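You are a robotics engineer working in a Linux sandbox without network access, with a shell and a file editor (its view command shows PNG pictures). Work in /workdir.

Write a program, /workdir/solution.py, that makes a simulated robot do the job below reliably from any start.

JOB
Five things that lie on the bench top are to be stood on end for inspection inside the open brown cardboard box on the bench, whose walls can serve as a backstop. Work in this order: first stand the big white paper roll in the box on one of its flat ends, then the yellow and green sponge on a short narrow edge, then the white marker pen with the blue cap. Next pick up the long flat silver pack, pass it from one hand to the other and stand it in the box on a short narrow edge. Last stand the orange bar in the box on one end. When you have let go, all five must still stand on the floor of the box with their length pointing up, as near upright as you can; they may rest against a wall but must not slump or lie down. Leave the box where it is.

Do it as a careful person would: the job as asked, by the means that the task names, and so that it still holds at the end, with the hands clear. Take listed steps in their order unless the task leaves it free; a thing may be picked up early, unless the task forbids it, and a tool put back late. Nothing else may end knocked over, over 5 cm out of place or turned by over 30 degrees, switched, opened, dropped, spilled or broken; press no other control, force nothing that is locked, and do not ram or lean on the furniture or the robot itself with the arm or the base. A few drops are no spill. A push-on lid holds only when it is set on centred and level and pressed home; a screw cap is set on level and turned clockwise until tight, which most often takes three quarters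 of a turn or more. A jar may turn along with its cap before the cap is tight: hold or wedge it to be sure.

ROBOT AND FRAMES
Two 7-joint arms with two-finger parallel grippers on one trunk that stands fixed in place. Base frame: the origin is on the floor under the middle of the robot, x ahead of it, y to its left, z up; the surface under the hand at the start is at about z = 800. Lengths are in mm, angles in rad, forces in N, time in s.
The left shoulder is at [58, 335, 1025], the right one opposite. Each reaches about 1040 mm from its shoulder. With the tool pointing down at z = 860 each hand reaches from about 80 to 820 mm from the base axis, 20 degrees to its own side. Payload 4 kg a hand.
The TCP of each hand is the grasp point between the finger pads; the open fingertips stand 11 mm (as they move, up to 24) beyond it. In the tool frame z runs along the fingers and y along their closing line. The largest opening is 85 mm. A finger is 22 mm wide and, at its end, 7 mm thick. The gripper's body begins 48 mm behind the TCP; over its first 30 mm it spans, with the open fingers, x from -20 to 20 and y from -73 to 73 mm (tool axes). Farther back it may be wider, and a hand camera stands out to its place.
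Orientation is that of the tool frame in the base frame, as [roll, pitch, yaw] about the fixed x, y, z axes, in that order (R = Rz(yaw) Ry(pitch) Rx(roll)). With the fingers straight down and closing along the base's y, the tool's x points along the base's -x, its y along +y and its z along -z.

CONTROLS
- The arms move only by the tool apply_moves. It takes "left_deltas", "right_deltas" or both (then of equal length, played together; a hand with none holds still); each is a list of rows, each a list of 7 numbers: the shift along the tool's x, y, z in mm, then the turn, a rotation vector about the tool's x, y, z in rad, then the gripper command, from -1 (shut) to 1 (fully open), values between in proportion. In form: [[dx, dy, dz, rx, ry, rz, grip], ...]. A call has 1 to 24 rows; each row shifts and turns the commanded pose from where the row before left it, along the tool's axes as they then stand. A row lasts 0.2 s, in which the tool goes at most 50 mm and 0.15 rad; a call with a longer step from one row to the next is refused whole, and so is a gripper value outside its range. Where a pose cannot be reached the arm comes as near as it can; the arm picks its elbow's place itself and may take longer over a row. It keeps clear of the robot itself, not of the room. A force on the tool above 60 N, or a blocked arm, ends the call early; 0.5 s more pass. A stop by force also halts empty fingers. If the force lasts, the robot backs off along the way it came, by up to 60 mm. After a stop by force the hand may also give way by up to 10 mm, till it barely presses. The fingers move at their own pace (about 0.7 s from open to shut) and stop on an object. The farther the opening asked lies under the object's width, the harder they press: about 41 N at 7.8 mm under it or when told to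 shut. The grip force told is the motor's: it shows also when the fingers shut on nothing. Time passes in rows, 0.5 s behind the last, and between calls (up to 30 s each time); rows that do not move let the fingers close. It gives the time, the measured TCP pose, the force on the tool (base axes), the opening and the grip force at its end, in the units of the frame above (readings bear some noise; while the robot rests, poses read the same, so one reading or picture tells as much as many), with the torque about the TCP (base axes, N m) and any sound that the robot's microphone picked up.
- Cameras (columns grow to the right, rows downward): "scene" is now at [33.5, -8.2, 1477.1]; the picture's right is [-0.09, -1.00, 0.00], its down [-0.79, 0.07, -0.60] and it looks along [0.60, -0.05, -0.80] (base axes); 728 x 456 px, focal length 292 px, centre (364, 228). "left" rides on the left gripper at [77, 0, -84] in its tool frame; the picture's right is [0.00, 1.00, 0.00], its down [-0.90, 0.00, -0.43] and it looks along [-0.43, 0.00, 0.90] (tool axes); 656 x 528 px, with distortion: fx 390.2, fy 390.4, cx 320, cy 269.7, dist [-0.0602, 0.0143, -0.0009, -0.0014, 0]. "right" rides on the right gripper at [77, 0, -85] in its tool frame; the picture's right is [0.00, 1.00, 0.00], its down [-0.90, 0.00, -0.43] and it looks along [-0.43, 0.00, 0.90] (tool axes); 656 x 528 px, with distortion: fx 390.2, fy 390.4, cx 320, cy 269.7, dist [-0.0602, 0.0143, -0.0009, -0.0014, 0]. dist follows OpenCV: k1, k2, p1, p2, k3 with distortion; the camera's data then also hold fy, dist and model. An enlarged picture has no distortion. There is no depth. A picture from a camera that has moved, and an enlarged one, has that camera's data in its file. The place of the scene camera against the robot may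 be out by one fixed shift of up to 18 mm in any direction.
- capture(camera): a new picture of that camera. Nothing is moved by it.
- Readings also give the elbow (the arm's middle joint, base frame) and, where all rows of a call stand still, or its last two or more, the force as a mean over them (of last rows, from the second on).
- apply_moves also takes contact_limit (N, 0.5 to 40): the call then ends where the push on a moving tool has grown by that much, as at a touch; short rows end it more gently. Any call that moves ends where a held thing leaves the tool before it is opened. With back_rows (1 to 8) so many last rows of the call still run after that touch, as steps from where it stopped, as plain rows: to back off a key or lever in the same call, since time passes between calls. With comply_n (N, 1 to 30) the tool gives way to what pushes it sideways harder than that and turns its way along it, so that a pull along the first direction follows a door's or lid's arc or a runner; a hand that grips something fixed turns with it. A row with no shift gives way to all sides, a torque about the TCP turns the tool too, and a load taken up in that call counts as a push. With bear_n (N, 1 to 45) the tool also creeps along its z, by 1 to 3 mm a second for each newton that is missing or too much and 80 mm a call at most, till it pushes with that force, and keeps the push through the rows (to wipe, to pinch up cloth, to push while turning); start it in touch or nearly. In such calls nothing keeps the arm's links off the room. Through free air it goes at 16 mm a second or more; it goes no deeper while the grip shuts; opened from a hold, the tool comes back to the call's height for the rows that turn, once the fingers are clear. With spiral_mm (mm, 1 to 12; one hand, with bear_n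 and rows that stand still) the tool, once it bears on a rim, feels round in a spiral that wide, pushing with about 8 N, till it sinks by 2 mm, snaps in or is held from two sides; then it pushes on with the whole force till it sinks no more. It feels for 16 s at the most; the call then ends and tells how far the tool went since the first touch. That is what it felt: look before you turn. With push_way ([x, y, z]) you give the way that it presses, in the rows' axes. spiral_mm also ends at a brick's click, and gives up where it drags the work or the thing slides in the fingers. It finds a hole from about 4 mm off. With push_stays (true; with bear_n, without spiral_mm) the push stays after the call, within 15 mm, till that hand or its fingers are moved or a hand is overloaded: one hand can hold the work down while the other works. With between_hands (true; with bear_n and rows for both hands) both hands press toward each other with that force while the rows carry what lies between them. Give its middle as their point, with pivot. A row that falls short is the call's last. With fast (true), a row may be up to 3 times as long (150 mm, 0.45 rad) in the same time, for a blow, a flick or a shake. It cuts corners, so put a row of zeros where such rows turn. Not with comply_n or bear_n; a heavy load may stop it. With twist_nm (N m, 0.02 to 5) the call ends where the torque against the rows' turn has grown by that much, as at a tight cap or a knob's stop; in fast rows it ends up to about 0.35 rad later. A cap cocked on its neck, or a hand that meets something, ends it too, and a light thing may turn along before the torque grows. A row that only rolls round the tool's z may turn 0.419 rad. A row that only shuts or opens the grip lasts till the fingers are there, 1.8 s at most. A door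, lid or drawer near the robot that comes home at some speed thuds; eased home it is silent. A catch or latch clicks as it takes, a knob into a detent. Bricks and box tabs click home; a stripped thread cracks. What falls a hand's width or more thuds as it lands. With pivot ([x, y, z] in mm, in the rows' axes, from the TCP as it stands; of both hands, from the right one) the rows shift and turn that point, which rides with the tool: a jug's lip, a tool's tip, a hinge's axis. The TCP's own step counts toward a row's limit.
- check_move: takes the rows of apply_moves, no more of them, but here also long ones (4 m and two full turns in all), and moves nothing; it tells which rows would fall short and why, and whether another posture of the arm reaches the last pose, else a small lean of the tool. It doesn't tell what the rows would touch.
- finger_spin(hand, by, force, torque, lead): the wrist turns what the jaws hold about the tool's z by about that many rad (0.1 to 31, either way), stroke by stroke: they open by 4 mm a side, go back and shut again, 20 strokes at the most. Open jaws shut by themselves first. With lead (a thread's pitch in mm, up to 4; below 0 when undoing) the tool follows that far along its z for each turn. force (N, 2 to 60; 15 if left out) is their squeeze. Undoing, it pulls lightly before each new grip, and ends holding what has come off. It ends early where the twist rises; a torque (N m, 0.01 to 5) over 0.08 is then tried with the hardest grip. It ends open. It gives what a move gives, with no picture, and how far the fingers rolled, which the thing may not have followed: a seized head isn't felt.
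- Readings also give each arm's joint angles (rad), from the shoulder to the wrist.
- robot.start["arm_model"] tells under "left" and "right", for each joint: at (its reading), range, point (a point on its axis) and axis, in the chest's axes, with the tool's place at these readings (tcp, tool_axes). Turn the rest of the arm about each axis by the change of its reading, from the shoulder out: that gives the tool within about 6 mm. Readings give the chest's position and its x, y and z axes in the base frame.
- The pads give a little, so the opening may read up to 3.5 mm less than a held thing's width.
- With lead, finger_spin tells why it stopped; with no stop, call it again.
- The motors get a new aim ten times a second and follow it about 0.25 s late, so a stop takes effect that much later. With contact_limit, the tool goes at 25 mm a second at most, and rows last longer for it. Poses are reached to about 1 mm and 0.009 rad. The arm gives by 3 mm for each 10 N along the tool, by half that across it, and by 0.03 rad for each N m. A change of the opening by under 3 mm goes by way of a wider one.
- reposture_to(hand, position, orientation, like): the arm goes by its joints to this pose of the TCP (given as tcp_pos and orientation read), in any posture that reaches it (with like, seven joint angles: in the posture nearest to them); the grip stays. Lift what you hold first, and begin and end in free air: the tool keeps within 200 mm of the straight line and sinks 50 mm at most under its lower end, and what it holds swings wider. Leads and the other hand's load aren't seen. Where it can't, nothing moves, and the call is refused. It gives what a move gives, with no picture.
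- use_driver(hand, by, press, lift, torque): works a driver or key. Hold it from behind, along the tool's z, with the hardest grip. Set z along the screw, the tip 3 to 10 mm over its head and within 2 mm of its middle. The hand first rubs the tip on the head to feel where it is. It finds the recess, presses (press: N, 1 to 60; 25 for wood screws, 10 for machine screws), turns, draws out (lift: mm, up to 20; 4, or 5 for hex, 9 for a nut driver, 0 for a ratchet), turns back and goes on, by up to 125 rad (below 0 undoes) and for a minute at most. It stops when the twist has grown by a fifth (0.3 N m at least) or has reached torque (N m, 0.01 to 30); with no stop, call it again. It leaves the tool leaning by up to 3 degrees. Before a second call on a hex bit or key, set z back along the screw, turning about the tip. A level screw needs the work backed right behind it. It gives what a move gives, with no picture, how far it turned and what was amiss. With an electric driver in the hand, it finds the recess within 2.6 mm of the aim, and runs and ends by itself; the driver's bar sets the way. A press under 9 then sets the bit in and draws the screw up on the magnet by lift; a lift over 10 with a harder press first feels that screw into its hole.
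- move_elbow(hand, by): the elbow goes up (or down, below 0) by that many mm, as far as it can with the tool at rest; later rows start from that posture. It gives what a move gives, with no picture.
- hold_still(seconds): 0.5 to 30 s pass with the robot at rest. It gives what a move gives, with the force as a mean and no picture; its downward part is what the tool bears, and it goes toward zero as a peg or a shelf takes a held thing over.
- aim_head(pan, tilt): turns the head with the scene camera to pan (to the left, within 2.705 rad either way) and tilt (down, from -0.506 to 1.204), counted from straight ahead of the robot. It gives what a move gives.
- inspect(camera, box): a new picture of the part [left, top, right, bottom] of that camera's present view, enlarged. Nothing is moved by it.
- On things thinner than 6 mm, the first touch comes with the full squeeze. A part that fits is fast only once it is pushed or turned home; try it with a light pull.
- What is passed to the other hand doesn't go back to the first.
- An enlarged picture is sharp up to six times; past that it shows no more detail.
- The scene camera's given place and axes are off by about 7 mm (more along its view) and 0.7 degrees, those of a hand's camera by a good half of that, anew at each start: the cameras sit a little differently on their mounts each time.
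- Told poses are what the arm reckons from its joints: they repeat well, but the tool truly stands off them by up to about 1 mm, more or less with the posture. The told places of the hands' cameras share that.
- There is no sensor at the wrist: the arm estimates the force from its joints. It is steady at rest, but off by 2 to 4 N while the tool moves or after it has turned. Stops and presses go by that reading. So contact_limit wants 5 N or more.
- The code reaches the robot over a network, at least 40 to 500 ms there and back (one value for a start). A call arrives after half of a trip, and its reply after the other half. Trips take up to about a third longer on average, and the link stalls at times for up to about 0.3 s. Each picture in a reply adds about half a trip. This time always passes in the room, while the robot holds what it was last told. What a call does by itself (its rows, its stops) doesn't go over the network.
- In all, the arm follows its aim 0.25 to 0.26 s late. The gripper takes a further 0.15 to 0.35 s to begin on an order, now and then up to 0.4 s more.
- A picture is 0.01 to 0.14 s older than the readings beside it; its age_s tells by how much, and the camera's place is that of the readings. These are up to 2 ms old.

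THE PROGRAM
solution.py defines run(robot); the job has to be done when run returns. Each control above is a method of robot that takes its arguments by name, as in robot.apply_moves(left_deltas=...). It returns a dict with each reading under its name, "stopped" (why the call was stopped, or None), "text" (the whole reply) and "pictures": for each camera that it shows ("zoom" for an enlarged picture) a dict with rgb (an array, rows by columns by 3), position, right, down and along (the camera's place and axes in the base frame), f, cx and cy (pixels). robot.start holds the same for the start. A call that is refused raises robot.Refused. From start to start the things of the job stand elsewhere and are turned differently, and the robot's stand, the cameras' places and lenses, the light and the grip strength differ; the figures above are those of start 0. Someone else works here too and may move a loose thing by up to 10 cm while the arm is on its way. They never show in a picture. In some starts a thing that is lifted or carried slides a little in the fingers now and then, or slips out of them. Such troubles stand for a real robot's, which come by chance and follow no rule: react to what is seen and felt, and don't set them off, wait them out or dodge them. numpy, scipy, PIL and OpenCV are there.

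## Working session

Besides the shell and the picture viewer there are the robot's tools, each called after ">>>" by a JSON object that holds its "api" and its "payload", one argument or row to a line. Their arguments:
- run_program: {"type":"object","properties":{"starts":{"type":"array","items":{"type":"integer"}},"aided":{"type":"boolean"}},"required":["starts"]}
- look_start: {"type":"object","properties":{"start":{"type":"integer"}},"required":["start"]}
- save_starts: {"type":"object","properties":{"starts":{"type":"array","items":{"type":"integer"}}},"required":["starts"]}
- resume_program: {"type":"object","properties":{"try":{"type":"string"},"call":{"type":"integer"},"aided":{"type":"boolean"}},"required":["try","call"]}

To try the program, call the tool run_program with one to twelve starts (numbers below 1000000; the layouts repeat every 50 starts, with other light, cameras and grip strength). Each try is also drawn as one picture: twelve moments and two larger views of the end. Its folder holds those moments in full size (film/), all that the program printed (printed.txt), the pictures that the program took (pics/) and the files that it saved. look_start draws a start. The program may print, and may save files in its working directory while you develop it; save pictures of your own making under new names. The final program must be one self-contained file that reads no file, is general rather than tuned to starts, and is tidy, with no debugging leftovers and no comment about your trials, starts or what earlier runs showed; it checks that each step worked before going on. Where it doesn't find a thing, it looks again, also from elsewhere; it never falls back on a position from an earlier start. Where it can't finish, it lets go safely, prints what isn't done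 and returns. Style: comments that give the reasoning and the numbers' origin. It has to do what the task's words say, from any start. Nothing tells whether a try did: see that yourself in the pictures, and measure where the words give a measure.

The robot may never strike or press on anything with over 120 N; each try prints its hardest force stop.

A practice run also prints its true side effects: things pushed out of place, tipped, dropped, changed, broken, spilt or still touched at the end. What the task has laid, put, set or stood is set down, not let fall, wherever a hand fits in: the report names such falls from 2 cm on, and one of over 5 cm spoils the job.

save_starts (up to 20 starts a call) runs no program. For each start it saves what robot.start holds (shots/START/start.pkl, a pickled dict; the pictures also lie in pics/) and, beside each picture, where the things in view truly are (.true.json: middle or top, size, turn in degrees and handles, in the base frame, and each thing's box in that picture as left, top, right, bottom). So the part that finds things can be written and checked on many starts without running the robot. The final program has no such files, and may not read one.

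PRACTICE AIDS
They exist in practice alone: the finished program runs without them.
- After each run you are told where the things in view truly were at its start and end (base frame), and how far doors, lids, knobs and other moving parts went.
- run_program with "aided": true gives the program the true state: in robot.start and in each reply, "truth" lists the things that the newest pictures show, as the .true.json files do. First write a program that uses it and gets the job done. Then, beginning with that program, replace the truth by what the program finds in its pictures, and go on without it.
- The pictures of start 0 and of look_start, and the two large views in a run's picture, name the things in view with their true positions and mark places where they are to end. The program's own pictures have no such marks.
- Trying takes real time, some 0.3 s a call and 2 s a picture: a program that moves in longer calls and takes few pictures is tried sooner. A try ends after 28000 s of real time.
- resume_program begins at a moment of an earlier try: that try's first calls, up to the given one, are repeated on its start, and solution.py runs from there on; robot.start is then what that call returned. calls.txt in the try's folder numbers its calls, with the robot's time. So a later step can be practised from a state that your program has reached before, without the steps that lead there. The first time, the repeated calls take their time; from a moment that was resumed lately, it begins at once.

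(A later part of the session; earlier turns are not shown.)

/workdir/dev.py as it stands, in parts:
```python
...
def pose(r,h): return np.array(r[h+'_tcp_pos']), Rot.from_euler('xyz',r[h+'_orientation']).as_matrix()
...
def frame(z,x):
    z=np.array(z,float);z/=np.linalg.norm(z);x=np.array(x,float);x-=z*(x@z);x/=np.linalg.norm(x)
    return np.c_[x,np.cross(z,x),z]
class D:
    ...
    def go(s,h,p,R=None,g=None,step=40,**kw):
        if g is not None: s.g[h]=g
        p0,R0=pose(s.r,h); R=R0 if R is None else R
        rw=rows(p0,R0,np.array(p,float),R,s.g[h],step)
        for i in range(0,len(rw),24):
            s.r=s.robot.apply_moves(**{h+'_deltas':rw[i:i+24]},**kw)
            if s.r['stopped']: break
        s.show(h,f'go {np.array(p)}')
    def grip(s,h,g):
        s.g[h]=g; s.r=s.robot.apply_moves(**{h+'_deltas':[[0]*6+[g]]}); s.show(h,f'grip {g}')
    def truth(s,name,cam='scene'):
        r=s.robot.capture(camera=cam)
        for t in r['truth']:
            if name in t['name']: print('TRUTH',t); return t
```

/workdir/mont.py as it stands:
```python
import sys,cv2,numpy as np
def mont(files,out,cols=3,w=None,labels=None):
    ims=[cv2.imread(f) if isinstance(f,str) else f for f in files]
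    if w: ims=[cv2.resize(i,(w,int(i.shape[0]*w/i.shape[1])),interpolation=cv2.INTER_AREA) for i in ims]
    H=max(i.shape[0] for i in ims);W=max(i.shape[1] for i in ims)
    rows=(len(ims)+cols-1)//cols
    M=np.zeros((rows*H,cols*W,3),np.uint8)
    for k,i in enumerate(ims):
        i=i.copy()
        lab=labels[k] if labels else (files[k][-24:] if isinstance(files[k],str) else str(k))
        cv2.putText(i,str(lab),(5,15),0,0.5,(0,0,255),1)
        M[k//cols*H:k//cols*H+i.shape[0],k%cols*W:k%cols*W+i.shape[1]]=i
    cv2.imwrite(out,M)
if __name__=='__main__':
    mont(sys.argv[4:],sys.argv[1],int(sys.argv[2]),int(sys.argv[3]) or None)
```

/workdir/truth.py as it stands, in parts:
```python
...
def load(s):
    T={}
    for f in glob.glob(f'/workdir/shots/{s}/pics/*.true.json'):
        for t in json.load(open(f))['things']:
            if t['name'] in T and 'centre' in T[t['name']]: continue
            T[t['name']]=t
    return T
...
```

>>> {"api": "run_program", "payload": {
  "starts": [0],
  "aided": true
}}

```text
start 0: the program ran to its end; ended at 58 s after 36 calls; force stops 0; side effects: none; picture: runs/006_start0/film.png
truly, at the start (base frame, mm): till roll middle [521.0, 393.0, 833.0], turned -126.0 degrees; sponge middle [508.0, 215.0, 816.0]; marker pen middle [435.0, 226.0, 809.0], turned 96.0 degrees; dried fish pack middle [470.0, -150.0, 810.0], turned -90.0 degrees; crisp bar middle [470.0, -350.0, 814.0], turned -90.0 degrees; left carton flap middle [610.0, -31.0, 904.0], turned to 12.0 degrees (shut 0.0, open 270.0); back carton flap middle [751.0, 171.0, 904.0], turned to 11.9 degrees (shut 0.0, open 270.0); top bench drawer middle [590.0, 104.0, 686.0], slid to 0.0 (shut 0.0, open 455.0); stock carton middle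 [796.0, 28.0, 885.0], turned 17.0 degrees; front carton flap middle [841.0, -116.0, 904.0], turned to 11.9 degrees (shut 0.0, open 270.0)
truly, at the end (base frame, mm): till roll middle [521.0, 393.0, 833.0], turned -126.0 degrees; sponge middle [508.0, 215.0, 816.0]; marker pen middle [435.0, 226.0, 809.0], turned 96.0 degrees; dried fish pack middle [578.0, -348.0, 810.0], turned 154.0 degrees; crisp bar middle [529.0, -484.0, 814.0], turned 153.0 degrees; back carton flap middle [751.0, 171.0, 904.0], turned to 11.9 degrees (shut 0.0, open 270.0); left carton flap middle [610.0, -31.0, 904.0], turned to 12.0 degrees (shut 0.0, open 270.0); bars key middle [692.0, -519.0, 880.0], slid to -0.0 (shut 0.0, open 3.0); bags key middle [692.0, -568.0, 880.0], slid to -0.0 (shut 0.0, open 3.0); top bench drawer middle [590.0, 104.0, 686.0], slid to 0.0 (shut 0.0, open 455.0); crackers key middle [692.0, -618.0, 880.0], slid to -0.0 (shut 0.0, open 3.0); stock carton middle [796.0, 28.0, 885.0], turned 17.0 degrees
truly, parts that move: left carton flap turns from 0 (shut) to 270 (open) degrees: 12 at the start, 12 to 12 on the way, 12 at the end; back carton flap turns from 0 (shut) to 270 (open) degrees: 11.9 at the start, 11.9 to 11.9 on the way, 11.9 at the end; top bench drawer slides from 0 (shut) to 455 (open) mm: 0 at the start, 0 to 0 on the way, 0 at the end; front carton flap turns from 0 (shut) to 270 (open) degrees: 11.9 at the start, 11.9 to 11.9 on the way, 11.9 at the end; bars key slides from 0 (shut) to 3 (open) mm: -0 at the start, -0 to -0 on the way, -0 at the end; second bench drawer slides from 0 (shut) to 455 (open) mm: 0 at the start, 0 to 0 on the way, 0 at the end; bags key slides from 0 (shut) to 3 (open) mm: -0 at the start, -0 to -0 on the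 way, -0 at the end; crackers key slides from 0 (shut) to 3 (open) mm: -0 at the start, -0 to -0 on the way, -0 at the end
0.63, 0.803, -0.92, 1.847, 0.801, 0.92, 2.466] None []
go [ 490 -350 1000] right 35.6 [490.2, -349.6, 999.4] [-3.141, -0.002, 3.138] F [-4.7, 0.2, -5.1] T [0.03, -0.7, -1.07] w 30.0 40.5 [-0.749, 0.576, -1.134, 1.581, 0.532, 1.33, 2.683] None []
TRUTH {'name': 'crisp bar', 'centre': [455.0, -349.0, 990.0], 'size': [30.0, 28.0, 125.0], 'yaw': -90.0, 'tilt': 90, 'foot_top_z': [976.0, 1004.0]}
go [ 560. -420. 1000.] right 40.4 [559.9, -420.2, 998.6] [-1.658, -1.567, -0.583] F [-0.7, 1.4, -1.2] T [0.02, 0.09, -0.18] w 30.0 40.8 [-1.463, 1.312, -1.133, 1.815, -0.716, 0.782, 2.278] None []
TRUTH {'name': 'crisp bar', 'centre': [566.0, -413.0, 1035.0], 'size': [30.0, 28.0, 125.0], 'yaw': 142.0, 'tilt': 180, 'foot_top_z': [972.0, 1097.0]}
go [ 560.  -420.   857.5] right 42.4 [560.3, -420.4, 858.2] [1.991, -1.571, 2.051] F [-0.3, 0.7, -1.4] T [0.16, -0.14, -0.12] w 30.0 40.4 [-1.419, 1.583, -0.981, 1.709, -0.599, 0.794, 2.449] None []
go [ 560.  -420.   827.5] right 44.3 [560.3, -419.3, 852.7] [-2.721, -1.568, 0.48] F [-1.4, 0.9, 2.0] T [-0.13, 0.24, -0.26] w 30.0 40.6 [-1.417, 1.59, -0.976, 1.707, -0.592, 0.789, 2.452] stopped in row 6 (right hand): the force on the tool changed by as much as was asked; the commanded pose now lies on the row's line, as far along as the tool got []
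TRUTH {'name': 'crisp bar', 'centre': [566.0, -412.0, 888.0], 'size': [30.0, 28.0, 125.0], 'yaw': 142.0, 'tilt': 180, 'foot_top_z': [826.0, 951.0]}
grip 1 right 47.1 [560.3, -419.6, 852.7] [2.971, -1.567, 1.07] F [-0.8, 1.1, 1.7] T [-0.18, 0.26, -0.25] w 85.0 0.1 [-1.419, 1.59, -0.977, 1.709, -0.592, 0.787, 2.454] None []
TRUTH {'name': 'crisp bar', 'centre': [552.0, -454.0, 869.0], 'size': [30.0, 28.0, 125.0], 'yaw': 153.0, 'tilt': 154, 'foot_top_z': [806.0, 932.0]}
go [ 529.2  -458.75  852.89] right 51.4 [529.1, -459.1, 853.0] [2.622, -1.567, 1.417] F [0.0, 0.3, 0.5] T [-0.01, 0.06, -0.07] w 85.0 0.0 [-1.496, 1.56, -0.935, 1.672, -0.543, 0.908, 2.419] None []
go [ 529.2  -458.75 1052.89] right 53.1 [529.5, -459.5, 1053.4] [-3.012, -1.564, 0.771] F [0.1, -0.1, 0.0] T [0.04, 0.1, -0.23] w 85.0 0.0 [-1.56, 1.173, -1.141, 1.773, -0.71, 0.946, 2.159] None []
go [ 450 -300 1050] right 57.5 [449.9, -300.2, 1049.9] [3.137, 0.003, -3.138] F [-3.1, 0.3, -4.6] T [-0.16, -0.6, -0.91] w 85.0 0.1 [-0.784, 0.478, -1.297, 1.59, 0.463, 1.422, 2.594] None []
TRUTH {'name': 'crisp bar', 'centre': [529.0, -484.0, 814.0], 'size': [30.0, 28.0, 125.0], 'yaw': 153.0, 'tilt': 90, 'foot_top_z': [800.0, 828.0]}
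```

```bash
cd /workdir; cut -c1-260 runs/006_start0/printed.txt | head -24; P=runs/006_start0/pics; ls $P; python3 mont.py v/m.png 2 0 $P/*zoom.png
```

```text
go [ 490 -150  900] right 1.7 [489.9, -150.1, 900.0] [3.141, -0.004, -3.141] F [-0.6, -0.8, 0.4] T [0.23, -0.05, -0.02] w 85.0 0.2 [0.007, 0.604, -0.604, 1.644, 0.387, 1.019, 2.407] None []
go [ 490 -150  820] right 3.0 [490.5, -149.8, 819.9] [3.141, -0.002, -3.141] F [-0.5, -1.1, -0.9] T [0.27, -0.19, 0.13] w 85.0 0.0 [0.051, 0.724, -0.536, 1.733, 0.482, 0.819, 2.328] None []
grip -1 right 5.5 [490.4, -149.9, 821.1] [-3.142, 0.0, 3.142] F [-0.1, -1.5, 2.0] T [0.34, -0.01, 0.03] w 49.1 39.5 [0.051, 0.723, -0.538, 1.735, 0.482, 0.82, 2.328] None []
go [ 490 -150 1000] right 7.2 [489.3, -150.5, 999.5] [-3.142, 0.0, 3.142] F [-0.1, -1.1, -1.7] T [0.09, -0.06, -0.04] w 49.1 39.2 [-0.023, 0.492, -0.653, 1.473, 0.304, 1.279, 2.48] None []
TRUTH {'name': 'dried fish pack', 'centre': [469.0, -150.0, 988.0], 'size': [49.0, 20.0, 166.0], 'yaw': -90.0, 'tilt': 90, 'foot_top_z': [978.0, 998.0]}
go [ 560. -290. 1000.] right 12.0 [560.9, -289.4, 999.0] [-1.19, -1.566, -1.047] F [3.7, -1.6, 4.3] T [-0.54, 0.45, 1.29] w 49.1 39.9 [-1.194, 1.129, -0.925, 2.101, -1.419, 0.777, 2.932] None []
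TRUTH {'name': 'dried fish pack', 'centre': [568.0, -281.0, 1020.0], 'size': [49.0, 20.0, 166.0], 'yaw': 142.0, 'tilt': 180, 'foot_top_z': [936.0, 1103.0]}
go [ 560. -290.  878.] right 13.9 [560.7, -290.4, 880.6] [-2.868, -1.566, 0.632] F [5.0, -0.2, 10.8] T [-0.87, 0.81, 1.33] w 49.1 39.6 [-1.232, 1.515, -0.934, 2.014, -1.204, 0.593, 3.044] None []
go [ 560. -290.  848.] right 15.4 [560.8, -290.4, 880.2] [3.052, -1.56, 0.995] F [0.3, 1.1, 0.3] T [-0.06, 0.08, -0.21] w 49.1 39.4 [-1.251, 1.539, -0.969, 2.012, -1.157, 0.546, 3.007] stopped in row 4 (right hand): the force on the tool changed by as much as 
TRUTH {'name': 'dried fish pack', 'centre': [568.0, -281.0, 900.0], 'size': [49.0, 20.0, 166.0], 'yaw': 142.0, 'tilt': 179, 'foot_top_z': [817.0, 984.0]}
grip 1 right 17.7 [560.0, -290.4, 880.3] [-2.768, -1.564, 0.525] F [0.9, 0.6, 0.3] T [0.04, -0.05, -0.19] w 85.0 0.0 [-1.258, 1.55, -0.976, 2.019, -1.169, 0.538, 3.021] None []
TRUTH {'name': 'dried fish pack', 'centre': [544.0, -312.0, 874.0], 'size': [49.0, 20.0, 166.0], 'yaw': 141.0, 'tilt': 152, 'foot_top_z': [796.0, 952.0]}
go [ 528.87 -329.52  880.62] right 22.0 [528.5, -329.8, 879.3] [-2.463, -1.565, 0.218] F [-0.3, 0.9, -1.3] T [0.2, 0.1, -0.14] w 85.0 0.0 [-1.403, 1.567, -0.986, 2.025, -0.897, 0.552, 2.798] None []
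go [ 528.87 -329.52 1080.62] right 23.9 [527.9, -330.2, 1081.6] [-2.719, -1.564, 0.476] F [-1.1, 0.4, -1.5] T [0.15, -0.15, -0.2] w 85.0 0.1 [-1.491, 1.14, -1.316, 2.094, -1.016, 0.572, 2.4] None []
go [ 450 -300 1050] right 28.2 [451.1, -299.5, 1049.4] [3.138, 0.009, -3.138] F [-4.2, 0.9, -5.2] T [-0.01, -0.62, -0.84] w 85.0 0.1 [-0.764, 0.45, -1.243, 1.592, 0.431, 1.401, 2.627] None []
TRUTH {'name': 'dried fish pack', 'centre': [578.0, -348.0, 810.0], 'size': [49.0, 20.0, 166.0], 'yaw': 154.0, 'tilt': 90, 'foot_top_z': [800.0, 820.0]}
go [ 490 -350  900] right 30.4 [489.4, -349.9, 899.9] [3.14, -0.002, -3.14] F [-4.1, 1.3, -6.1] T [-0.17, -0.67, -0.6] w 85.0 0.0 [-0.7, 0.695, -1.042, 1.763, 0.67, 1.091, 2.569] None []
go [ 490 -350  822] right 31.6 [489.4, -350.4, 822.0] [3.141, -0.002, -3.14] F [-3.7, 0.8, -6.6] T [-0.07, -0.66, -0.71] w 85.0 0.1 [-0.628, 0.803, -0.918, 1.854, 0.808, 0.911, 2.463] None []
grip -1 right 33.9 [489.2, -350.9, 823.4] [3.141, -0.005, 3.138] F [-3.8, 1.2, -2.4] T [-0.22, -0.69, -0.89] w 30.0 40.6 [-0.63, 0.803, -0.92, 1.847, 0.801, 0.92, 2.466] None []
go [ 490 -350 1000] right 35.6 [490.2, -349.6, 999.4] [-3.141, -0.002, 3.138] F [-4.7, 0.2, -5.1] T [0.03, -0.7, -1.07] w 30.0 40.5 [-0.749, 0.576, -1.134, 1.581, 0.532, 1.33, 2.683] None []
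TRUTH {'name': 'crisp bar', 'centre': [455.0, -349.0, 990.0], 'size': [30.0, 28.0, 125.0], 'yaw': -90.0, 'tilt': 90, 'foot_top_z': [976.0, 1004.0]}
go [ 560. -420. 1000.] right 40.4 [559.9, -420.2, 998.6] [-1.658, -1.567, -0.583] F [-0.7, 1.4, -1.2] T [0.02, 0.09, -0.18] w 30.0 40.8 [-1.463, 1.312, -1.133, 1.815, -0.716, 0.782, 2.278] None []
TRUTH {'name': 'crisp bar', 'centre': [566.0, -413.0, 1035.0], 'size': [30.0, 28.0, 125.0], 'yaw': 142.0, 'tilt': 180, 'foot_top_z': [972.0, 1097.0]}
go [ 560.  -420.   857.5] right 42.4 [560.3, -420.4, 858.2] [1.991, -1.571, 2.051] F [-0.3, 0.7, -1.4] T [0.16, -0.14, -0.12] w 30.0 40.4 [-1.419, 1.583, -0.981, 1.709, -0.599, 0.794, 2.449] None []
000_left.json
000_left.png
000_right.json
000_right.png
000_scene.json
000_scene.png
006_scene.json
006_scene.png
008_scene.json
008_scene.png
011_scene.json
011_scene.png
012_zoom.json
012_zoom.png
015_scene.json
015_scene.png
020_scene.json
020_scene.png
026_scene.json
026_scene.png
028_scene.json
028_scene.png
031_scene.json
031_scene.png
032_zoom.json
032_zoom.png
036_scene.json
036_scene.png
041_scene.json
041_scene.png
```

View /workdir/v/m.png

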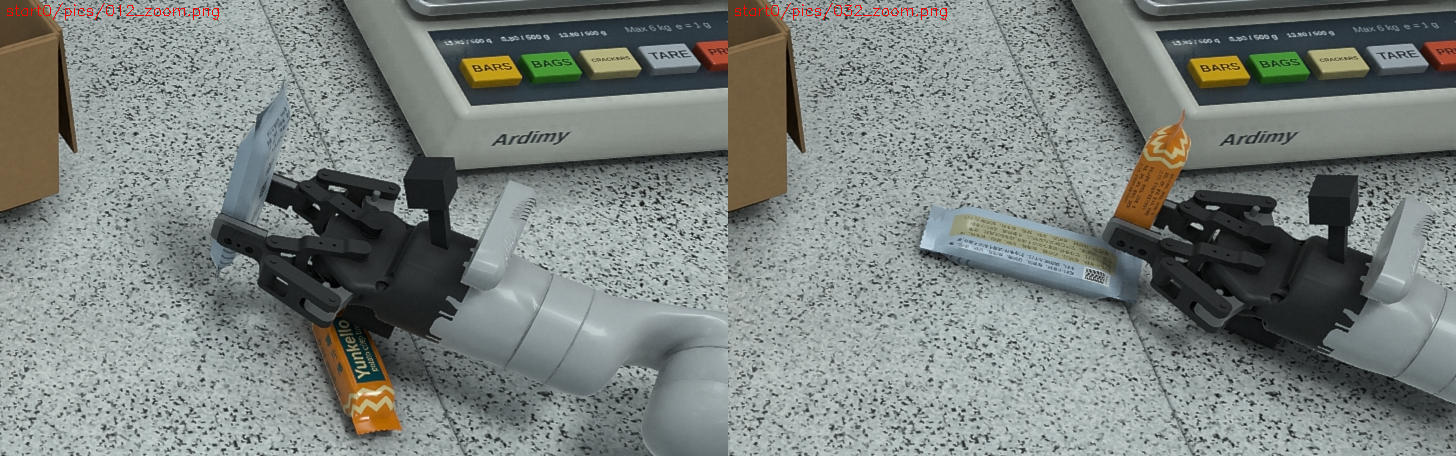

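```bash
cd /workdir; cat > solution.py <<'E'
import sys; sys.path.insert(0,'/workdir')
from dev import *
def run(robot):
    d=D(robot)
    d.go('left',[480,350,1100])
    d.r=robot.aim_head(pan=-0.3,tilt=0.5)
    r=robot.capture(camera='scene'); c=r['pictures']['scene']
    P=c['position']+c['along']*650
    out=[]
    z=-c['right']
    for k,(x,g) in enumerate([(-c['down'],1),(-c['down'],-1),(-c['along'],1),(-c['along'],0),(-c['along'],-1),(c['down'],-0.3)]):
        d.go('right',P+z*100,frame(z,x),g)
        d.grip('right',g)
        r=robot.inspect(camera='scene',box=[364-75,228-55,364+105,228+55])
        out.append((pose(r,'right'),r['pictures']['zoom'],r['right_width']))
    pickle.dump(out,open('g.pkl','wb'))
E
```

```text
(no output)
```

>>> {"api": "run_program", "payload": {
  "starts": [0],
  "aided": true
}}

```text
start 0: the program crashed; ended at 9 s after 6 calls; force stops 0; side effects: none; picture: runs/007_start0/film.png
truly, at the start (base frame, mm): till roll middle [521.0, 393.0, 833.0], turned -126.0 degrees; sponge middle [508.0, 215.0, 816.0]; marker pen middle [435.0, 226.0, 809.0], turned 96.0 degrees; dried fish pack middle [470.0, -150.0, 810.0], turned -90.0 degrees; crisp bar middle [470.0, -350.0, 814.0], turned -90.0 degrees; left carton flap middle [610.0, -31.0, 904.0], turned to 12.0 degrees (shut 0.0, open 270.0); back carton flap middle [751.0, 171.0, 904.0], turned to 11.9 degrees (shut 0.0, open 270.0); top bench drawer middle [590.0, 104.0, 686.0], slid to 0.0 (shut 0.0, open 455.0); stock carton middle [796.0, 28.0, 885.0], turned 17.0 degrees; front carton flap middle [841.0, -116.0, 904.0], turned to 11.9 degrees (shut 0.0, open 270.0)
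truly, at the end (base frame, mm): till roll middle [521.0, 393.0, 833.0], turned -126.0 degrees; stock carton top [796.0, 28.0, 804.0], turned 17.0 degrees; sponge middle [508.0, 215.0, 816.0]; marker pen middle [435.0, 226.0, 809.0], turned 96.0 degrees; dried fish pack middle [470.0, -150.0, 810.0], turned -90.0 degrees; crisp bar middle [470.0, -350.0, 814.0], turned -90.0 degrees; left carton flap middle [610.0, -31.0, 904.0], turned to 12.0 degrees (shut 0.0, open 270.0); front carton flap middle [841.0, -116.0, 904.0], turned to 11.9 degrees (shut 0.0, open 270.0); back carton flap middle [751.0, 171.0, 904.0], turned to 11.9 degrees (shut 0.0, open 270.0); stock carton middle [796.0, 28.0, 885.0], turned 17.0 degrees
truly, parts that move: left carton flap turns from 0 (shut) to 270 (open) degrees: 12 at the start, 12 to 12 on the way, 12 at the end; back carton flap turns from 0 (shut) to 270 (open) degrees: 11.9 at the start, 11.9 to 11.9 on the way, 11.9 at the end; top bench drawer slides from 0 (shut) to 455 (open) mm: 0 at the start, 0 to 0 on the way, 0 at the end; front carton flap turns from 0 (shut) to 270 (open) degrees: 11.9 at the start, 11.9 to 11.9 on the way, 11.9 at the end
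go [ 480  350 1100] left 1.4 [479.3, 350.7, 1100.6] [-3.14, 0.0, 3.142] F [0.2, 0.1, -0.7] T [-0.03, -0.11, -0.1] w 85.0 0.1 [-0.607, 0.353, -0.817, 1.365, 0.255, 1.529, 2.953] None []
go [ 627.48 -107.97 1210.14] right 7.9 [627.9, -108.3, 1210.1] [-1.571, -1.068, -0.304] F [3.2, -2.3, 3.0] T [-0.48, 0.35, 1.11] w 85.0 0.0 [-0.599, 0.668, -0.73, 1.592, -1.377, 1.08, 1.642] None []
grip 1 right 8.8 [627.6, -107.8, 1210.4] [-1.571, -1.072, -0.302] F [3.4, -2.3, 3.0] T [-0.43, 0.38, 1.15] w 85.0 0.0 [-0.599, 0.667, -0.73, 1.593, -1.377, 1.08, 1.646] None []
Traceback (most recent call last):
  File "solution.py", line 15, in run
    out.append((pose(r,'right'),r['pictures']['zoom'],r['right_width']))
                ~~~~^^^^^^^^^^^
  File "/workdir/dev.py", line 4, in pose
    def pose(r,h): return np.array(r[h+'_tcp_pos']), Rot.from_euler('xyz',r[h+'_orientation']).as_matrix()
                                   ~^^^^^^^^^^^^^^
KeyError: 'right_tcp_pos'
```

```bash
cd /workdir; sed -i "s/out.append((pose(r,'right'),r\['pictures'\]\['zoom'\],r\['right_width'\]))/out.append((pose(d.r,'right'),r['pictures']['zoom'],d.r['right_width']))/; s/box=\[364-75,228-55,364+105,228+55\]/box=[364-65,228-55,364+115,228+55]/" solution.py
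```

```text
(no output)
```

>>> {"api": "run_program", "payload": {
  "starts": [0],
  "aided": true
}}

```text
start 0: the program ran to its end; ended at 28 s after 21 calls; force stops 0; side effects: none; picture: runs/008_start0/film.png
truly, at the start (base frame, mm): till roll middle [521.0, 393.0, 833.0], turned -126.0 degrees; sponge middle [508.0, 215.0, 816.0]; marker pen middle [435.0, 226.0, 809.0], turned 96.0 degrees; dried fish pack middle [470.0, -150.0, 810.0], turned -90.0 degrees; crisp bar middle [470.0, -350.0, 814.0], turned -90.0 degrees; left carton flap middle [610.0, -31.0, 904.0], turned to 12.0 degrees (shut 0.0, open 270.0); back carton flap middle [751.0, 171.0, 904.0], turned to 11.9 degrees (shut 0.0, open 270.0); top bench drawer middle [590.0, 104.0, 686.0], slid to 0.0 (shut 0.0, open 455.0); stock carton middle [796.0, 28.0, 885.0], turned 17.0 degrees; front carton flap middle [841.0, -116.0, 904.0], turned to 11.9 degrees (shut 0.0, open 270.0)
truly, at the end (base frame, mm): till roll middle [521.0, 393.0, 833.0], turned -126.0 degrees; stock carton top [796.0, 28.0, 804.0], turned 17.0 degrees; sponge middle [508.0, 215.0, 816.0]; marker pen middle [435.0, 226.0, 809.0], turned 96.0 degrees; dried fish pack middle [470.0, -150.0, 810.0], turned -90.0 degrees; crisp bar middle [470.0, -350.0, 814.0], turned -90.0 degrees; left carton flap middle [610.0, -31.0, 904.0], turned to 12.0 degrees (shut 0.0, open 270.0); front carton flap middle [841.0, -116.0, 904.0], turned to 11.9 degrees (shut 0.0, open 270.0); back carton flap middle [751.0, 171.0, 904.0], turned to 11.9 degrees (shut 0.0, open 270.0); stock carton middle [796.0, 28.0, 885.0], turned 17.0 degrees
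truly, parts that move: left carton flap turns from 0 (shut) to 270 (open) degrees: 12 at the start, 12 to 12 on the way, 12 at the end; back carton flap turns from 0 (shut) to 270 (open) degrees: 11.9 at the start, 11.9 to 11.9 on the way, 11.9 at the end; top bench drawer slides from 0 (shut) to 455 (open) mm: 0 at the start, 0 to 0 on the way, 0 at the end; front carton flap turns from 0 (shut) to 270 (open) degrees: 11.9 at the start, 11.9 to 11.9 on the way, 11.9 at the end
go [ 480  350 1100] left 1.3 [479.8, 350.7, 1100.4] [-3.138, 0.002, 3.14] F [0.5, -0.1, -0.5] T [0.01, -0.09, -0.08] w 85.0 0.2 [-0.607, 0.354, -0.819, 1.365, 0.253, 1.527, 2.955] None []
go [ 628.   -105.96 1210.57] right 7.7 [627.9, -105.6, 1210.4] [-1.573, -1.073, -0.295] F [1.7, -1.2, 3.5] T [-0.52, 0.34, 0.9] w 85.0 0.0 [-0.593, 0.672, -0.73, 1.585, -1.37, 1.08, 1.641] None []
grip 1 right 8.7 [627.9, -105.6, 1210.5] [-1.571, -1.075, -0.297] F [2.5, -2.0, 3.2] T [-0.5, 0.38, 1.04] w 85.0 0.0 [-0.593, 0.672, -0.73, 1.587, -1.372, 1.082, 1.642] None []
go [ 628.   -105.96 1210.57] right 10.7 [627.8, -105.6, 1210.5] [-1.571, -1.075, -0.297] F [2.6, -1.9, 3.2] T [-0.48, 0.36, 1.01] w 0.4 0.1 [-0.593, 0.672, -0.73, 1.585, -1.372, 1.082, 1.642] None []
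grip -1 right 11.7 [627.8, -105.6, 1210.4] [-1.571, -1.075, -0.297] F [2.6, -1.9, 3.2] T [-0.5, 0.35, 1.04] w 0.0 33.1 [-0.593, 0.672, -0.73, 1.585, -1.372, 1.082, 1.642] None []
go [ 628.   -105.96 1210.57] right 15.6 [628.1, -106.5, 1210.4] [1.572, -0.504, 2.838] F [2.8, 0.5, 1.9] T [-0.39, 0.24, 0.81] w 84.6 0.1 [-0.791, 0.894, -1.216, 1.581, -1.018, 0.75, 3.054] None []
grip 1 right 16.5 [628.1, -106.4, 1210.4] [1.572, -0.502, 2.838] F [3.0, 0.3, 1.8] T [-0.38, 0.18, 0.82] w 84.6 0.1 [-0.791, 0.894, -1.216, 1.581, -1.019, 0.752, 3.056] None []
go [ 628.   -105.96 1210.57] right 18.7 [628.0, -105.7, 1211.0] [1.572, -0.499, 2.843] F [3.2, 0.0, 1.7] T [-0.36, 0.1, 0.85] w 42.5 0.0 [-0.792, 0.911, -1.241, 1.576, -0.983, 0.738, 3.037] None []
grip 0 right 19.6 [628.0, -105.7, 1211.0] [1.572, -0.499, 2.843] F [3.2, -0.2, 1.5] T [-0.37, 0.11, 0.84] w 42.5 0.1 [-0.792, 0.911, -1.241, 1.576, -0.983, 0.738, 3.037] None []
go [ 628.   -105.96 1210.57] right 21.6 [628.0, -105.9, 1209.9] [1.571, -0.499, 2.845] F [3.5, -0.1, 1.2] T [-0.3, 0.13, 1.04] w 0.0 30.1 [-0.799, 0.927, -1.265, 1.578, -0.956, 0.721, 3.023] None []
grip -1 right 22.6 [628.0, -105.8, 1209.9] [1.571, -0.499, 2.845] F [3.5, 0.0, 1.5] T [-0.34, 0.15, 1.02] w 0.0 30.4 [-0.799, 0.927, -1.265, 1.578, -0.956, 0.721, 3.023] None []
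go [ 628.   -105.96 1210.57] right 26.1 [628.4, -106.4, 1211.9] [1.559, 1.077, 2.834] F [0.4, 1.8, -0.9] T [0.15, -0.1, -0.07] w 30.0 0.0 [-0.637, 1.62, -2.243, 1.58, 1.066, 0.747, 3.077] None []
grip -0.3 right 27.2 [628.1, -106.0, 1211.4] [1.561, 1.075, 2.836] F [0.2, 0.9, -1.1] T [0.19, -0.09, 0.02] w 30.0 0.0 [-0.637, 1.618, -2.241, 1.581, 1.066, 0.745, 3.074] None []
```

```bash
cd /workdir; cat > gv.py <<'E'
import pickle,cv2,numpy as np
from mont import mont
out=pickle.load(open('runs/008_start0/g.pkl','rb'))
ims=[]
for k,((p,R),c,w) in enumerate(out):
    # rectify to tool plane: 3 px per mm, z from -260..40, other -100..100
    S=3.2
    zz,uu=np.meshgrid(np.arange(-260,40,1/S),np.arange(100,-100,-1/S))
    ax=0 if k in(0,1,5) else 1
    P=p+zz[...,None]*R[:,2]+uu[...,None]*R[:,ax]-c['position']
    u=c['f']*(P@c['right'])/(P@c['along'])+c['cx']; v=c['f']*(P@c['down'])/(P@c['along'])+c['cy']
    im=cv2.remap(c['rgb'][...,::-1].copy(),u.astype('f4'),v.astype('f4'),cv2.INTER_CUBIC)
    im=(255*(im/255.)**0.55).astype('u1')
    for z in range(-260,41,20):
        x=int((z+260)*S); cv2.line(im,(x,0),(x,640),(0,200,0) if z else (0,0,255),1); cv2.putText(im,str(z),(x+2,630),0,0.45,(0,0,255),1)
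    for q in range(-100,101,20):
        y=int((100-q)*S); cv2.line(im,(0,y),(960,y),(0,200,0) if q else (0,0,255),1); cv2.putText(im,str(q),(2,y-2),0,0.45,(0,0,255),1)
    ims.append(im)
mont(ims,'v/m.png',2)
E
python3 gv.py
```

```text
(no output)
```

View /workdir/v/m.png

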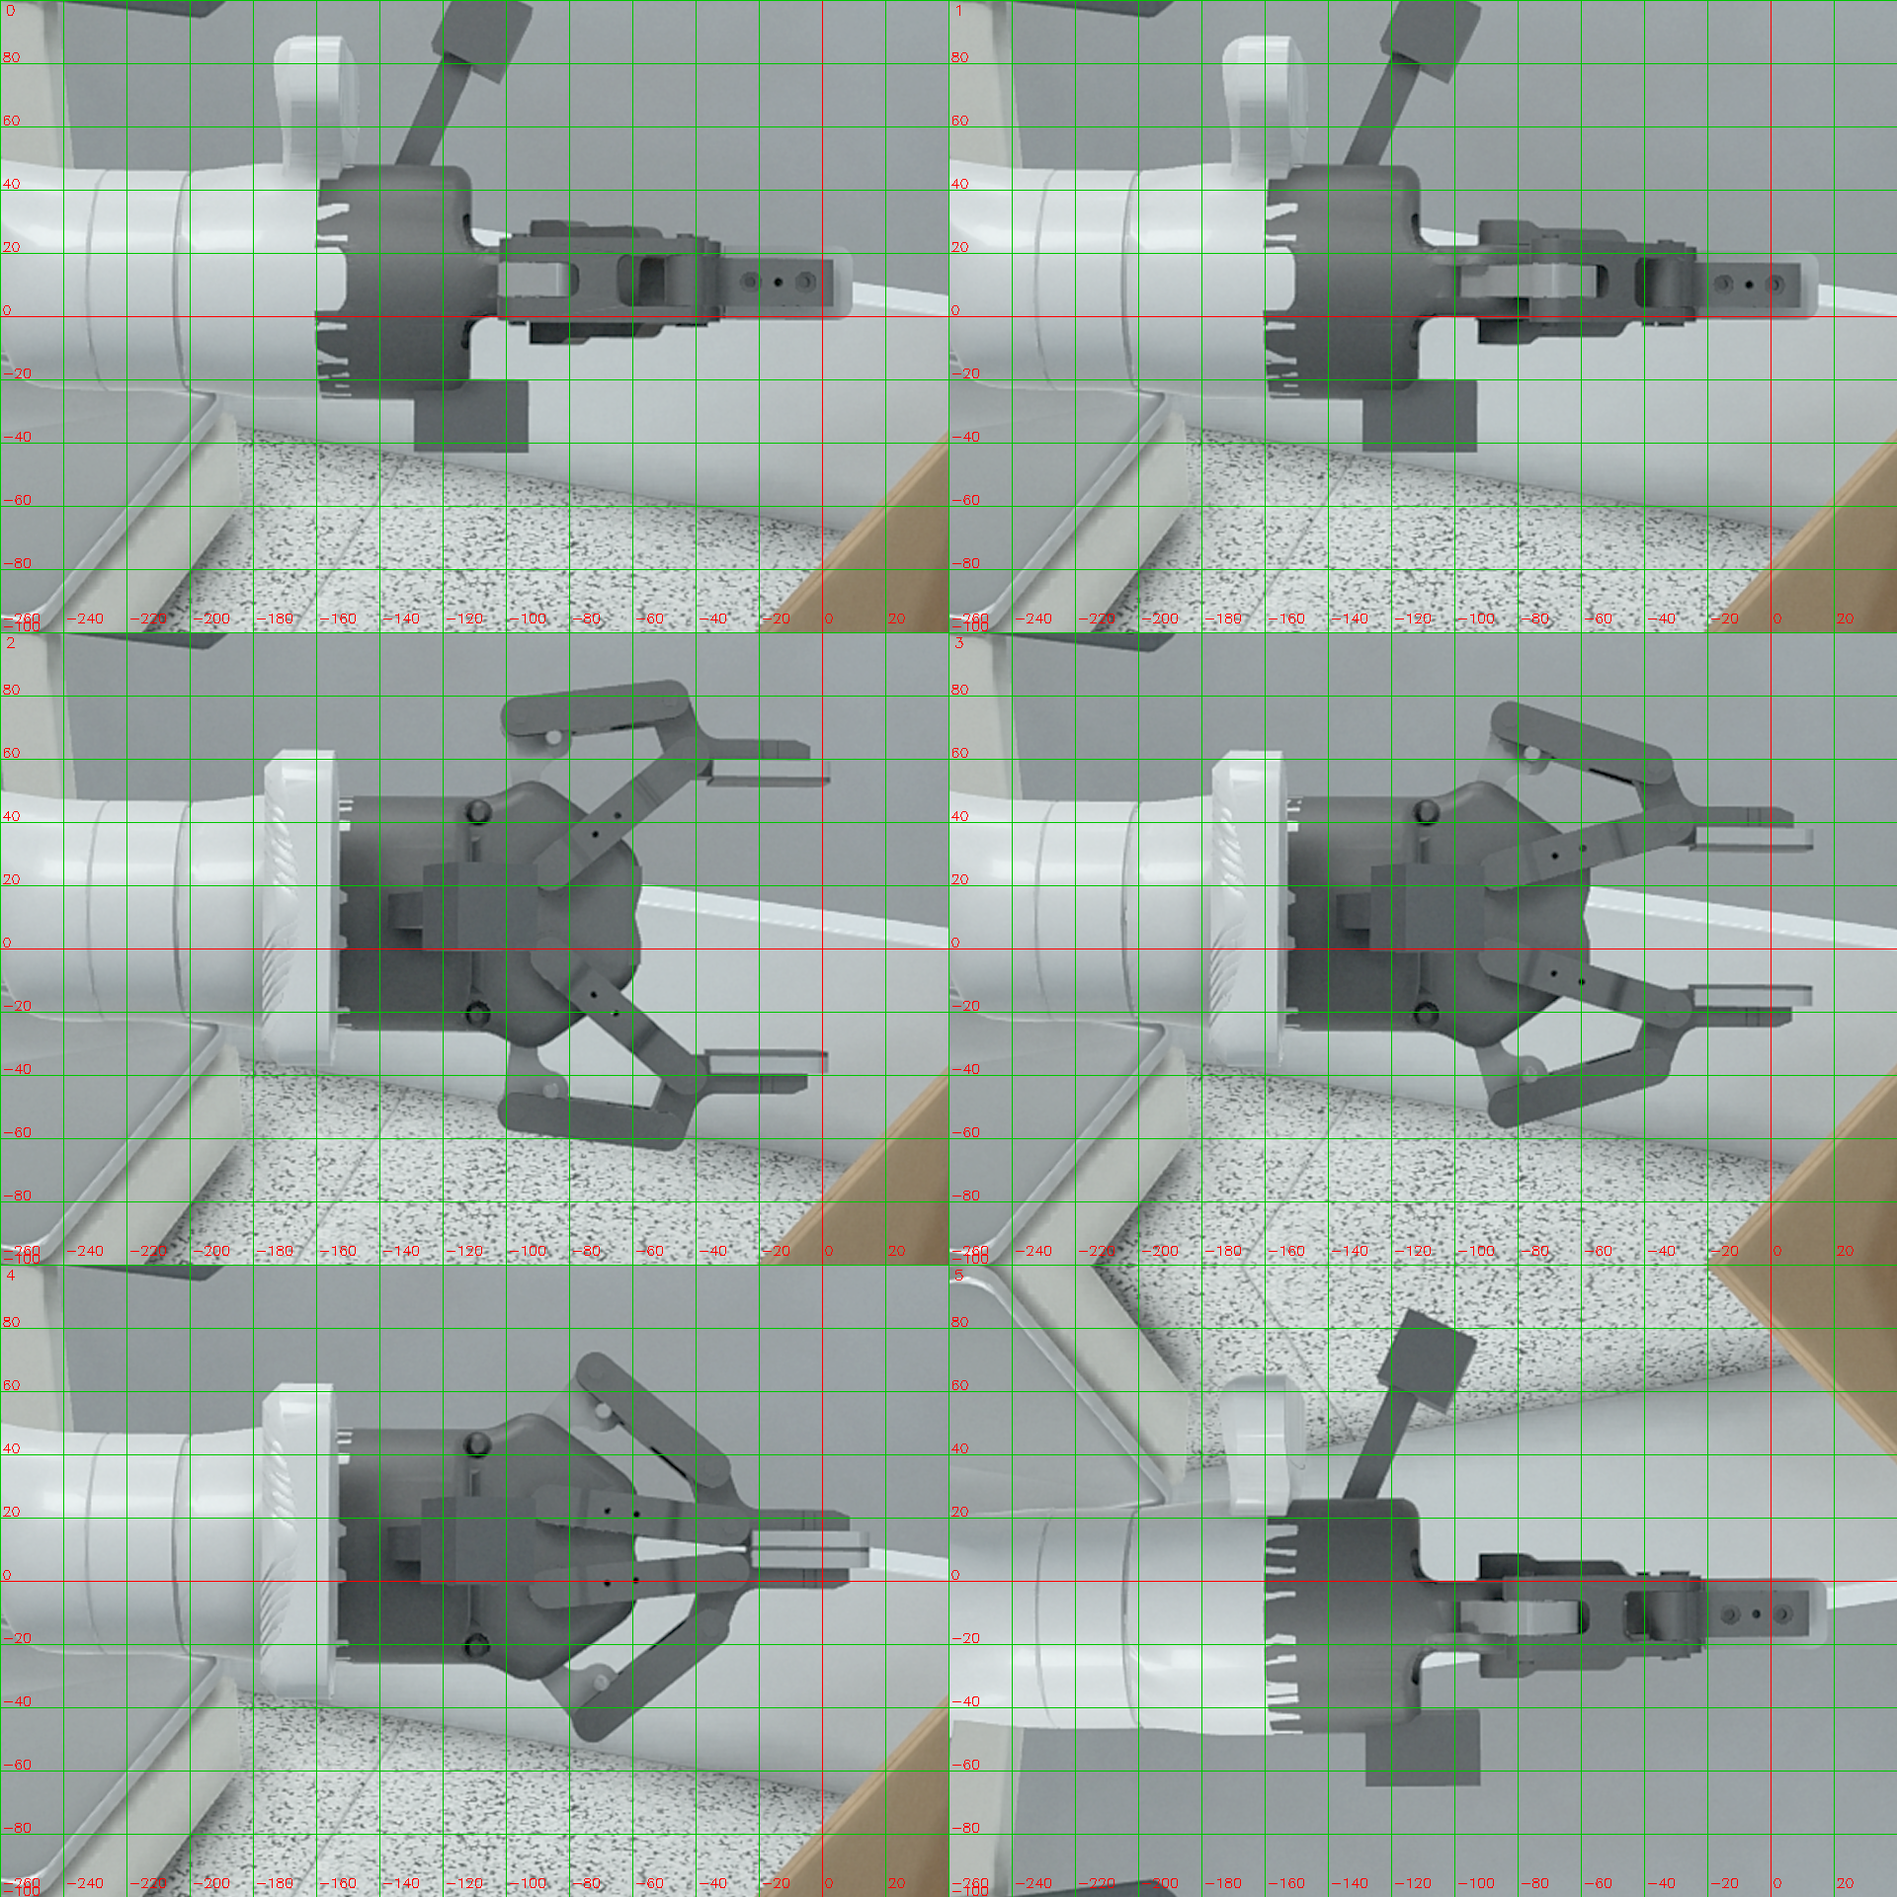

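```bash
cd /workdir; cat > solution.py <<'E'
import sys; sys.path.insert(0,'/workdir')
from dev import *
def run(robot):
    d=D(robot)
    down=frame([0,0,-1],[-1,0,0])
    def stand(h,name,P,R,zc):
        P=np.array(P,float)
        d.go(h,P,R)
        P[2]=zc+12
        d.go(h,P)
        P[2]-=30
        d.go(h,P,step=2,contact_limit=5)
        d.truth(name)
        w=d.r[h+'_width']
        d.grip(h,min(1,(w+14)/42.5-1))
        robot.hold_still(seconds=2)
        d.truth(name)
        p,R=pose(d.r,h); d.go(h,p-R[:,2]*50)
        d.go(h,p-R[:,2]*50+[0,0,200]); 
        d.truth(name)
    for name,c,L,zz,gx in [('crisp',[455,-350],125,822,-15),('fish',[470,-150],166,820,-10)]:
        d.go('right',[c[0]+gx,c[1],900],down,1)
        d.go('right',[c[0]+gx,c[1],zz])
        d.grip('right',-1)
        d.go('right',[c[0]+gx,c[1],1000])
        Rh=Rot.from_rotvec([0,0,0.7]).as_matrix()@frame([1,0,0],[0,0,1])
        stand('right',name,[540,-200 if name=='fish' else -420,1000.],Rh,800+L/2-gx)
        d.go('right',[450,-300,1150],down)
    # pen: axis yaw 96, cap at +y
    a=np.array([np.cos(np.radians(96)),np.sin(np.radians(96)),0]); c=np.array([435,226,0.])+a*15
    R=frame([0,0,-1],a)
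    d.go('left',c+[0,0,900],R,0); d.go('left',c+[0,0,825]); d.grip('left',-1); d.go('left',c+[0,0,1000])
    stand('left','marker',[450,100,1000],frame([0.3,-1,0],[0,0,1]),800+67.5+15)
    d.go('left',[450,300,1100],R)
    a=np.array([np.cos(np.radians(98)),np.sin(np.radians(98)),0]); c=np.array([508,215,0.])+a*25
    R=frame([0,0,-1],a)
    d.go('left',c+[0,0,900],R,1); d.go('left',c+[0,0,825]); d.grip('left',-1); d.go('left',c+[0,0,1000])
    stand('left','sponge',[520,200,1000],frame([0.3,-1,0],[0,0,1]),800+45+25)
E
```

```text
(no output)
```

>>> {"api": "run_program", "payload": {
  "starts": [0],
  "aided": true
}}

```text
start 0: the program ran to its end; ended at 103 s after 61 calls; force stops 0; side effects: none; picture: runs/009_start0/film.png
truly, at the start (base frame, mm): till roll middle [521.0, 393.0, 833.0], turned -126.0 degrees; sponge middle [508.0, 215.0, 816.0]; marker pen middle [435.0, 226.0, 809.0], turned 96.0 degrees; dried fish pack middle [470.0, -150.0, 810.0], turned -90.0 degrees; crisp bar middle [470.0, -350.0, 814.0], turned -90.0 degrees; left carton flap middle [610.0, -31.0, 904.0], turned to 12.0 degrees (shut 0.0, open 270.0); back carton flap middle [751.0, 171.0, 904.0], turned to 11.9 degrees (shut 0.0, open 270.0); top bench drawer middle [590.0, 104.0, 686.0], slid to 0.0 (shut 0.0, open 455.0); stock carton middle [796.0, 28.0, 885.0], turned 17.0 degrees; front carton flap middle [841.0, -116.0, 904.0], turned to 11.9 degrees (shut 0.0, open 270.0)
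truly, at the end (base frame, mm): till roll middle [521.0, 393.0, 833.0], turned -126.0 degrees; sponge middle [508.0, 215.0, 816.0]; marker pen middle [435.0, 226.0, 809.0], turned 96.0 degrees; dried fish pack middle [537.0, -163.0, 810.0], turned 109.0 degrees; crisp bar middle [610.0, -359.0, 814.0], turned 127.0 degrees; left carton flap middle [613.0, -30.0, 904.0], turned to 9.3 degrees (shut 0.0, open 270.0); back carton flap middle [751.0, 171.0, 904.0], turned to 11.9 degrees (shut 0.0, open 270.0); top bench drawer middle [590.0, 104.0, 686.0], slid to 0.0 (shut 0.0, open 455.0); stock carton middle [796.0, 28.0, 885.0], turned 18.0 degrees; bars key middle [692.0, -519.0, 880.0], slid to -0.0 (shut 0.0, open 3.0); second bench drawer middle [590.0, 104.0, 564.0], slid to 0.0 (shut 0.0, open 455.0); tomato snack bag middle [850.0, 350.0, 821.0], turned -90.0 degrees
truly, parts that move: left carton flap turns from 0 (shut) to 270 (open) degrees: 12 at the start, 9.3 to 12 on the way, 9.3 at the end; back carton flap turns from 0 (shut) to 270 (open) degrees: 11.9 at the start, 11.9 to 11.9 on the way, 11.9 at the end; top bench drawer slides from 0 (shut) to 455 (open) mm: 0 at the start, 0 to 0 on the way, 0 at the end; front carton flap turns from 0 (shut) to 270 (open) degrees: 11.9 at the start, 11.9 to 11.9 on the way, 11.9 at the end; bars key slides from 0 (shut) to 3 (open) mm: -0 at the start, -0 to -0 on the way, -0 at the end; bags key slides from 0 (shut) to 3 (open) mm: -0 at the start, -0 to -0 on the way, -0 at the end; crackers key slides from 0 (shut) to 3 (open) mm: -0 at the start, -0 to -0 on the way, -0 at the end; tare key slides from 0 (shut) to 3 (open) mm: -0 at the start, -0 to -0 on the way, -0 at the end
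.23, 0.11] w 0.0 32.7 [-0.271, 1.347, -2.082, 1.936, 1.459, 2.047, 3.056] None [('left hand out of reach, approached as far as the arm can', 'row 1 (row 1: joint 6, 7 at its end (1 is at the shoulder); short by 4.0 mm and 0.105 rad)'), ('hardest press of base, trunk or arm so far', '52 N'), ('stops so far', 2)]
go [520. 200. 882.] left 89.2 [472.1, 189.4, 941.3] [2.852, -0.057, 1.558] F [-0.9, -0.9, -1.0] T [-0.05, -0.35, 0.2] w 0.0 32.9 [-0.278, 1.361, -2.072, 1.939, 1.475, 2.039, 3.067] None [('left hand out of reach, approached as far as the arm can', 'row 1 (row 1: joint 6, 7 at its end (1 is at the shoulder); short by 20.0 mm and 0.0 rad)'), ('hardest press of base, trunk or arm so far', '52 N'), ('stops so far', 2)]
go [520. 200. 852.] left 95.0 [482.2, 195.0, 915.3] [2.852, -0.058, 1.585] F [-1.4, -1.3, -1.1] T [0.24, -0.22, 0.06] w 0.0 32.9 [-0.283, 1.429, -2.051, 1.958, 1.543, 2.051, 3.061] None [('hardest press of base, trunk or arm so far', '52 N'), ('stops so far', 2)]
TRUTH {'name': 'sponge', 'centre': [508.0, 215.0, 816.0], 'corners': [[544.0, 175.0, 803.0], [531.0, 264.0, 829.0], [472.0, 255.0, 803.0], [485.0, 166.0, 803.0]], 'top_z': 832.0}
grip -0.6705882352941177 left 97.1 [482.2, 195.0, 915.3] [2.852, -0.058, 1.585] F [-1.2, -1.1, -0.9] T [0.22, -0.18, 0.05] w 14.0 0.0 [-0.283, 1.429, -2.051, 1.958, 1.543, 2.051, 3.061] None [('hardest press of base, trunk or arm so far', '52 N'), ('stops so far', 2)]
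TRUTH {'name': 'sponge', 'centre': [508.0, 215.0, 816.0], 'corners': [[544.0, 175.0, 803.0], [531.0, 264.0, 829.0], [472.0, 255.0, 803.0], [485.0, 166.0, 803.0]], 'top_z': 832.0}
go [467.96 192.02 963.14] left 101.3 [468.7, 191.3, 963.2] [2.852, -0.058, 1.585] F [-0.4, -0.4, -1.6] T [0.06, -0.09, 0.03] w 14.0 0.0 [-0.286, 1.299, -2.079, 1.909, 1.422, 2.033, 3.053] None [('hardest press of base, trunk or arm so far', '52 N'), ('stops so far', 2)]
go [ 467.96  192.02 1163.14] left 102.3 [466.6, 190.3, 982.5] [2.852, -0.056, 1.585] F [0.2, 0.4, -1.5] T [-0.06, -0.02, -0.2] w 14.0 0.0 [-0.284, 1.26, -2.098, 1.874, 1.391, 2.042, 3.065] None [('left hand out of reach, approached as far as the arm can', 'row 1 (row 1: joint 6, 7 at its end (1 is at the shoulder); short by 21.0 mm and 0.0 rad)'), ('hardest press of base, trunk or arm so far', '52 N'), ('stops so far', 2)]
TRUTH {'name': 'sponge', 'centre': [508.0, 215.0, 816.0], 'corners': [[544.0, 175.0, 803.0], [531.0, 264.0, 829.0], [472.0, 255.0, 803.0], [485.0, 166.0, 803.0]], 'top_z': 832.0}
```

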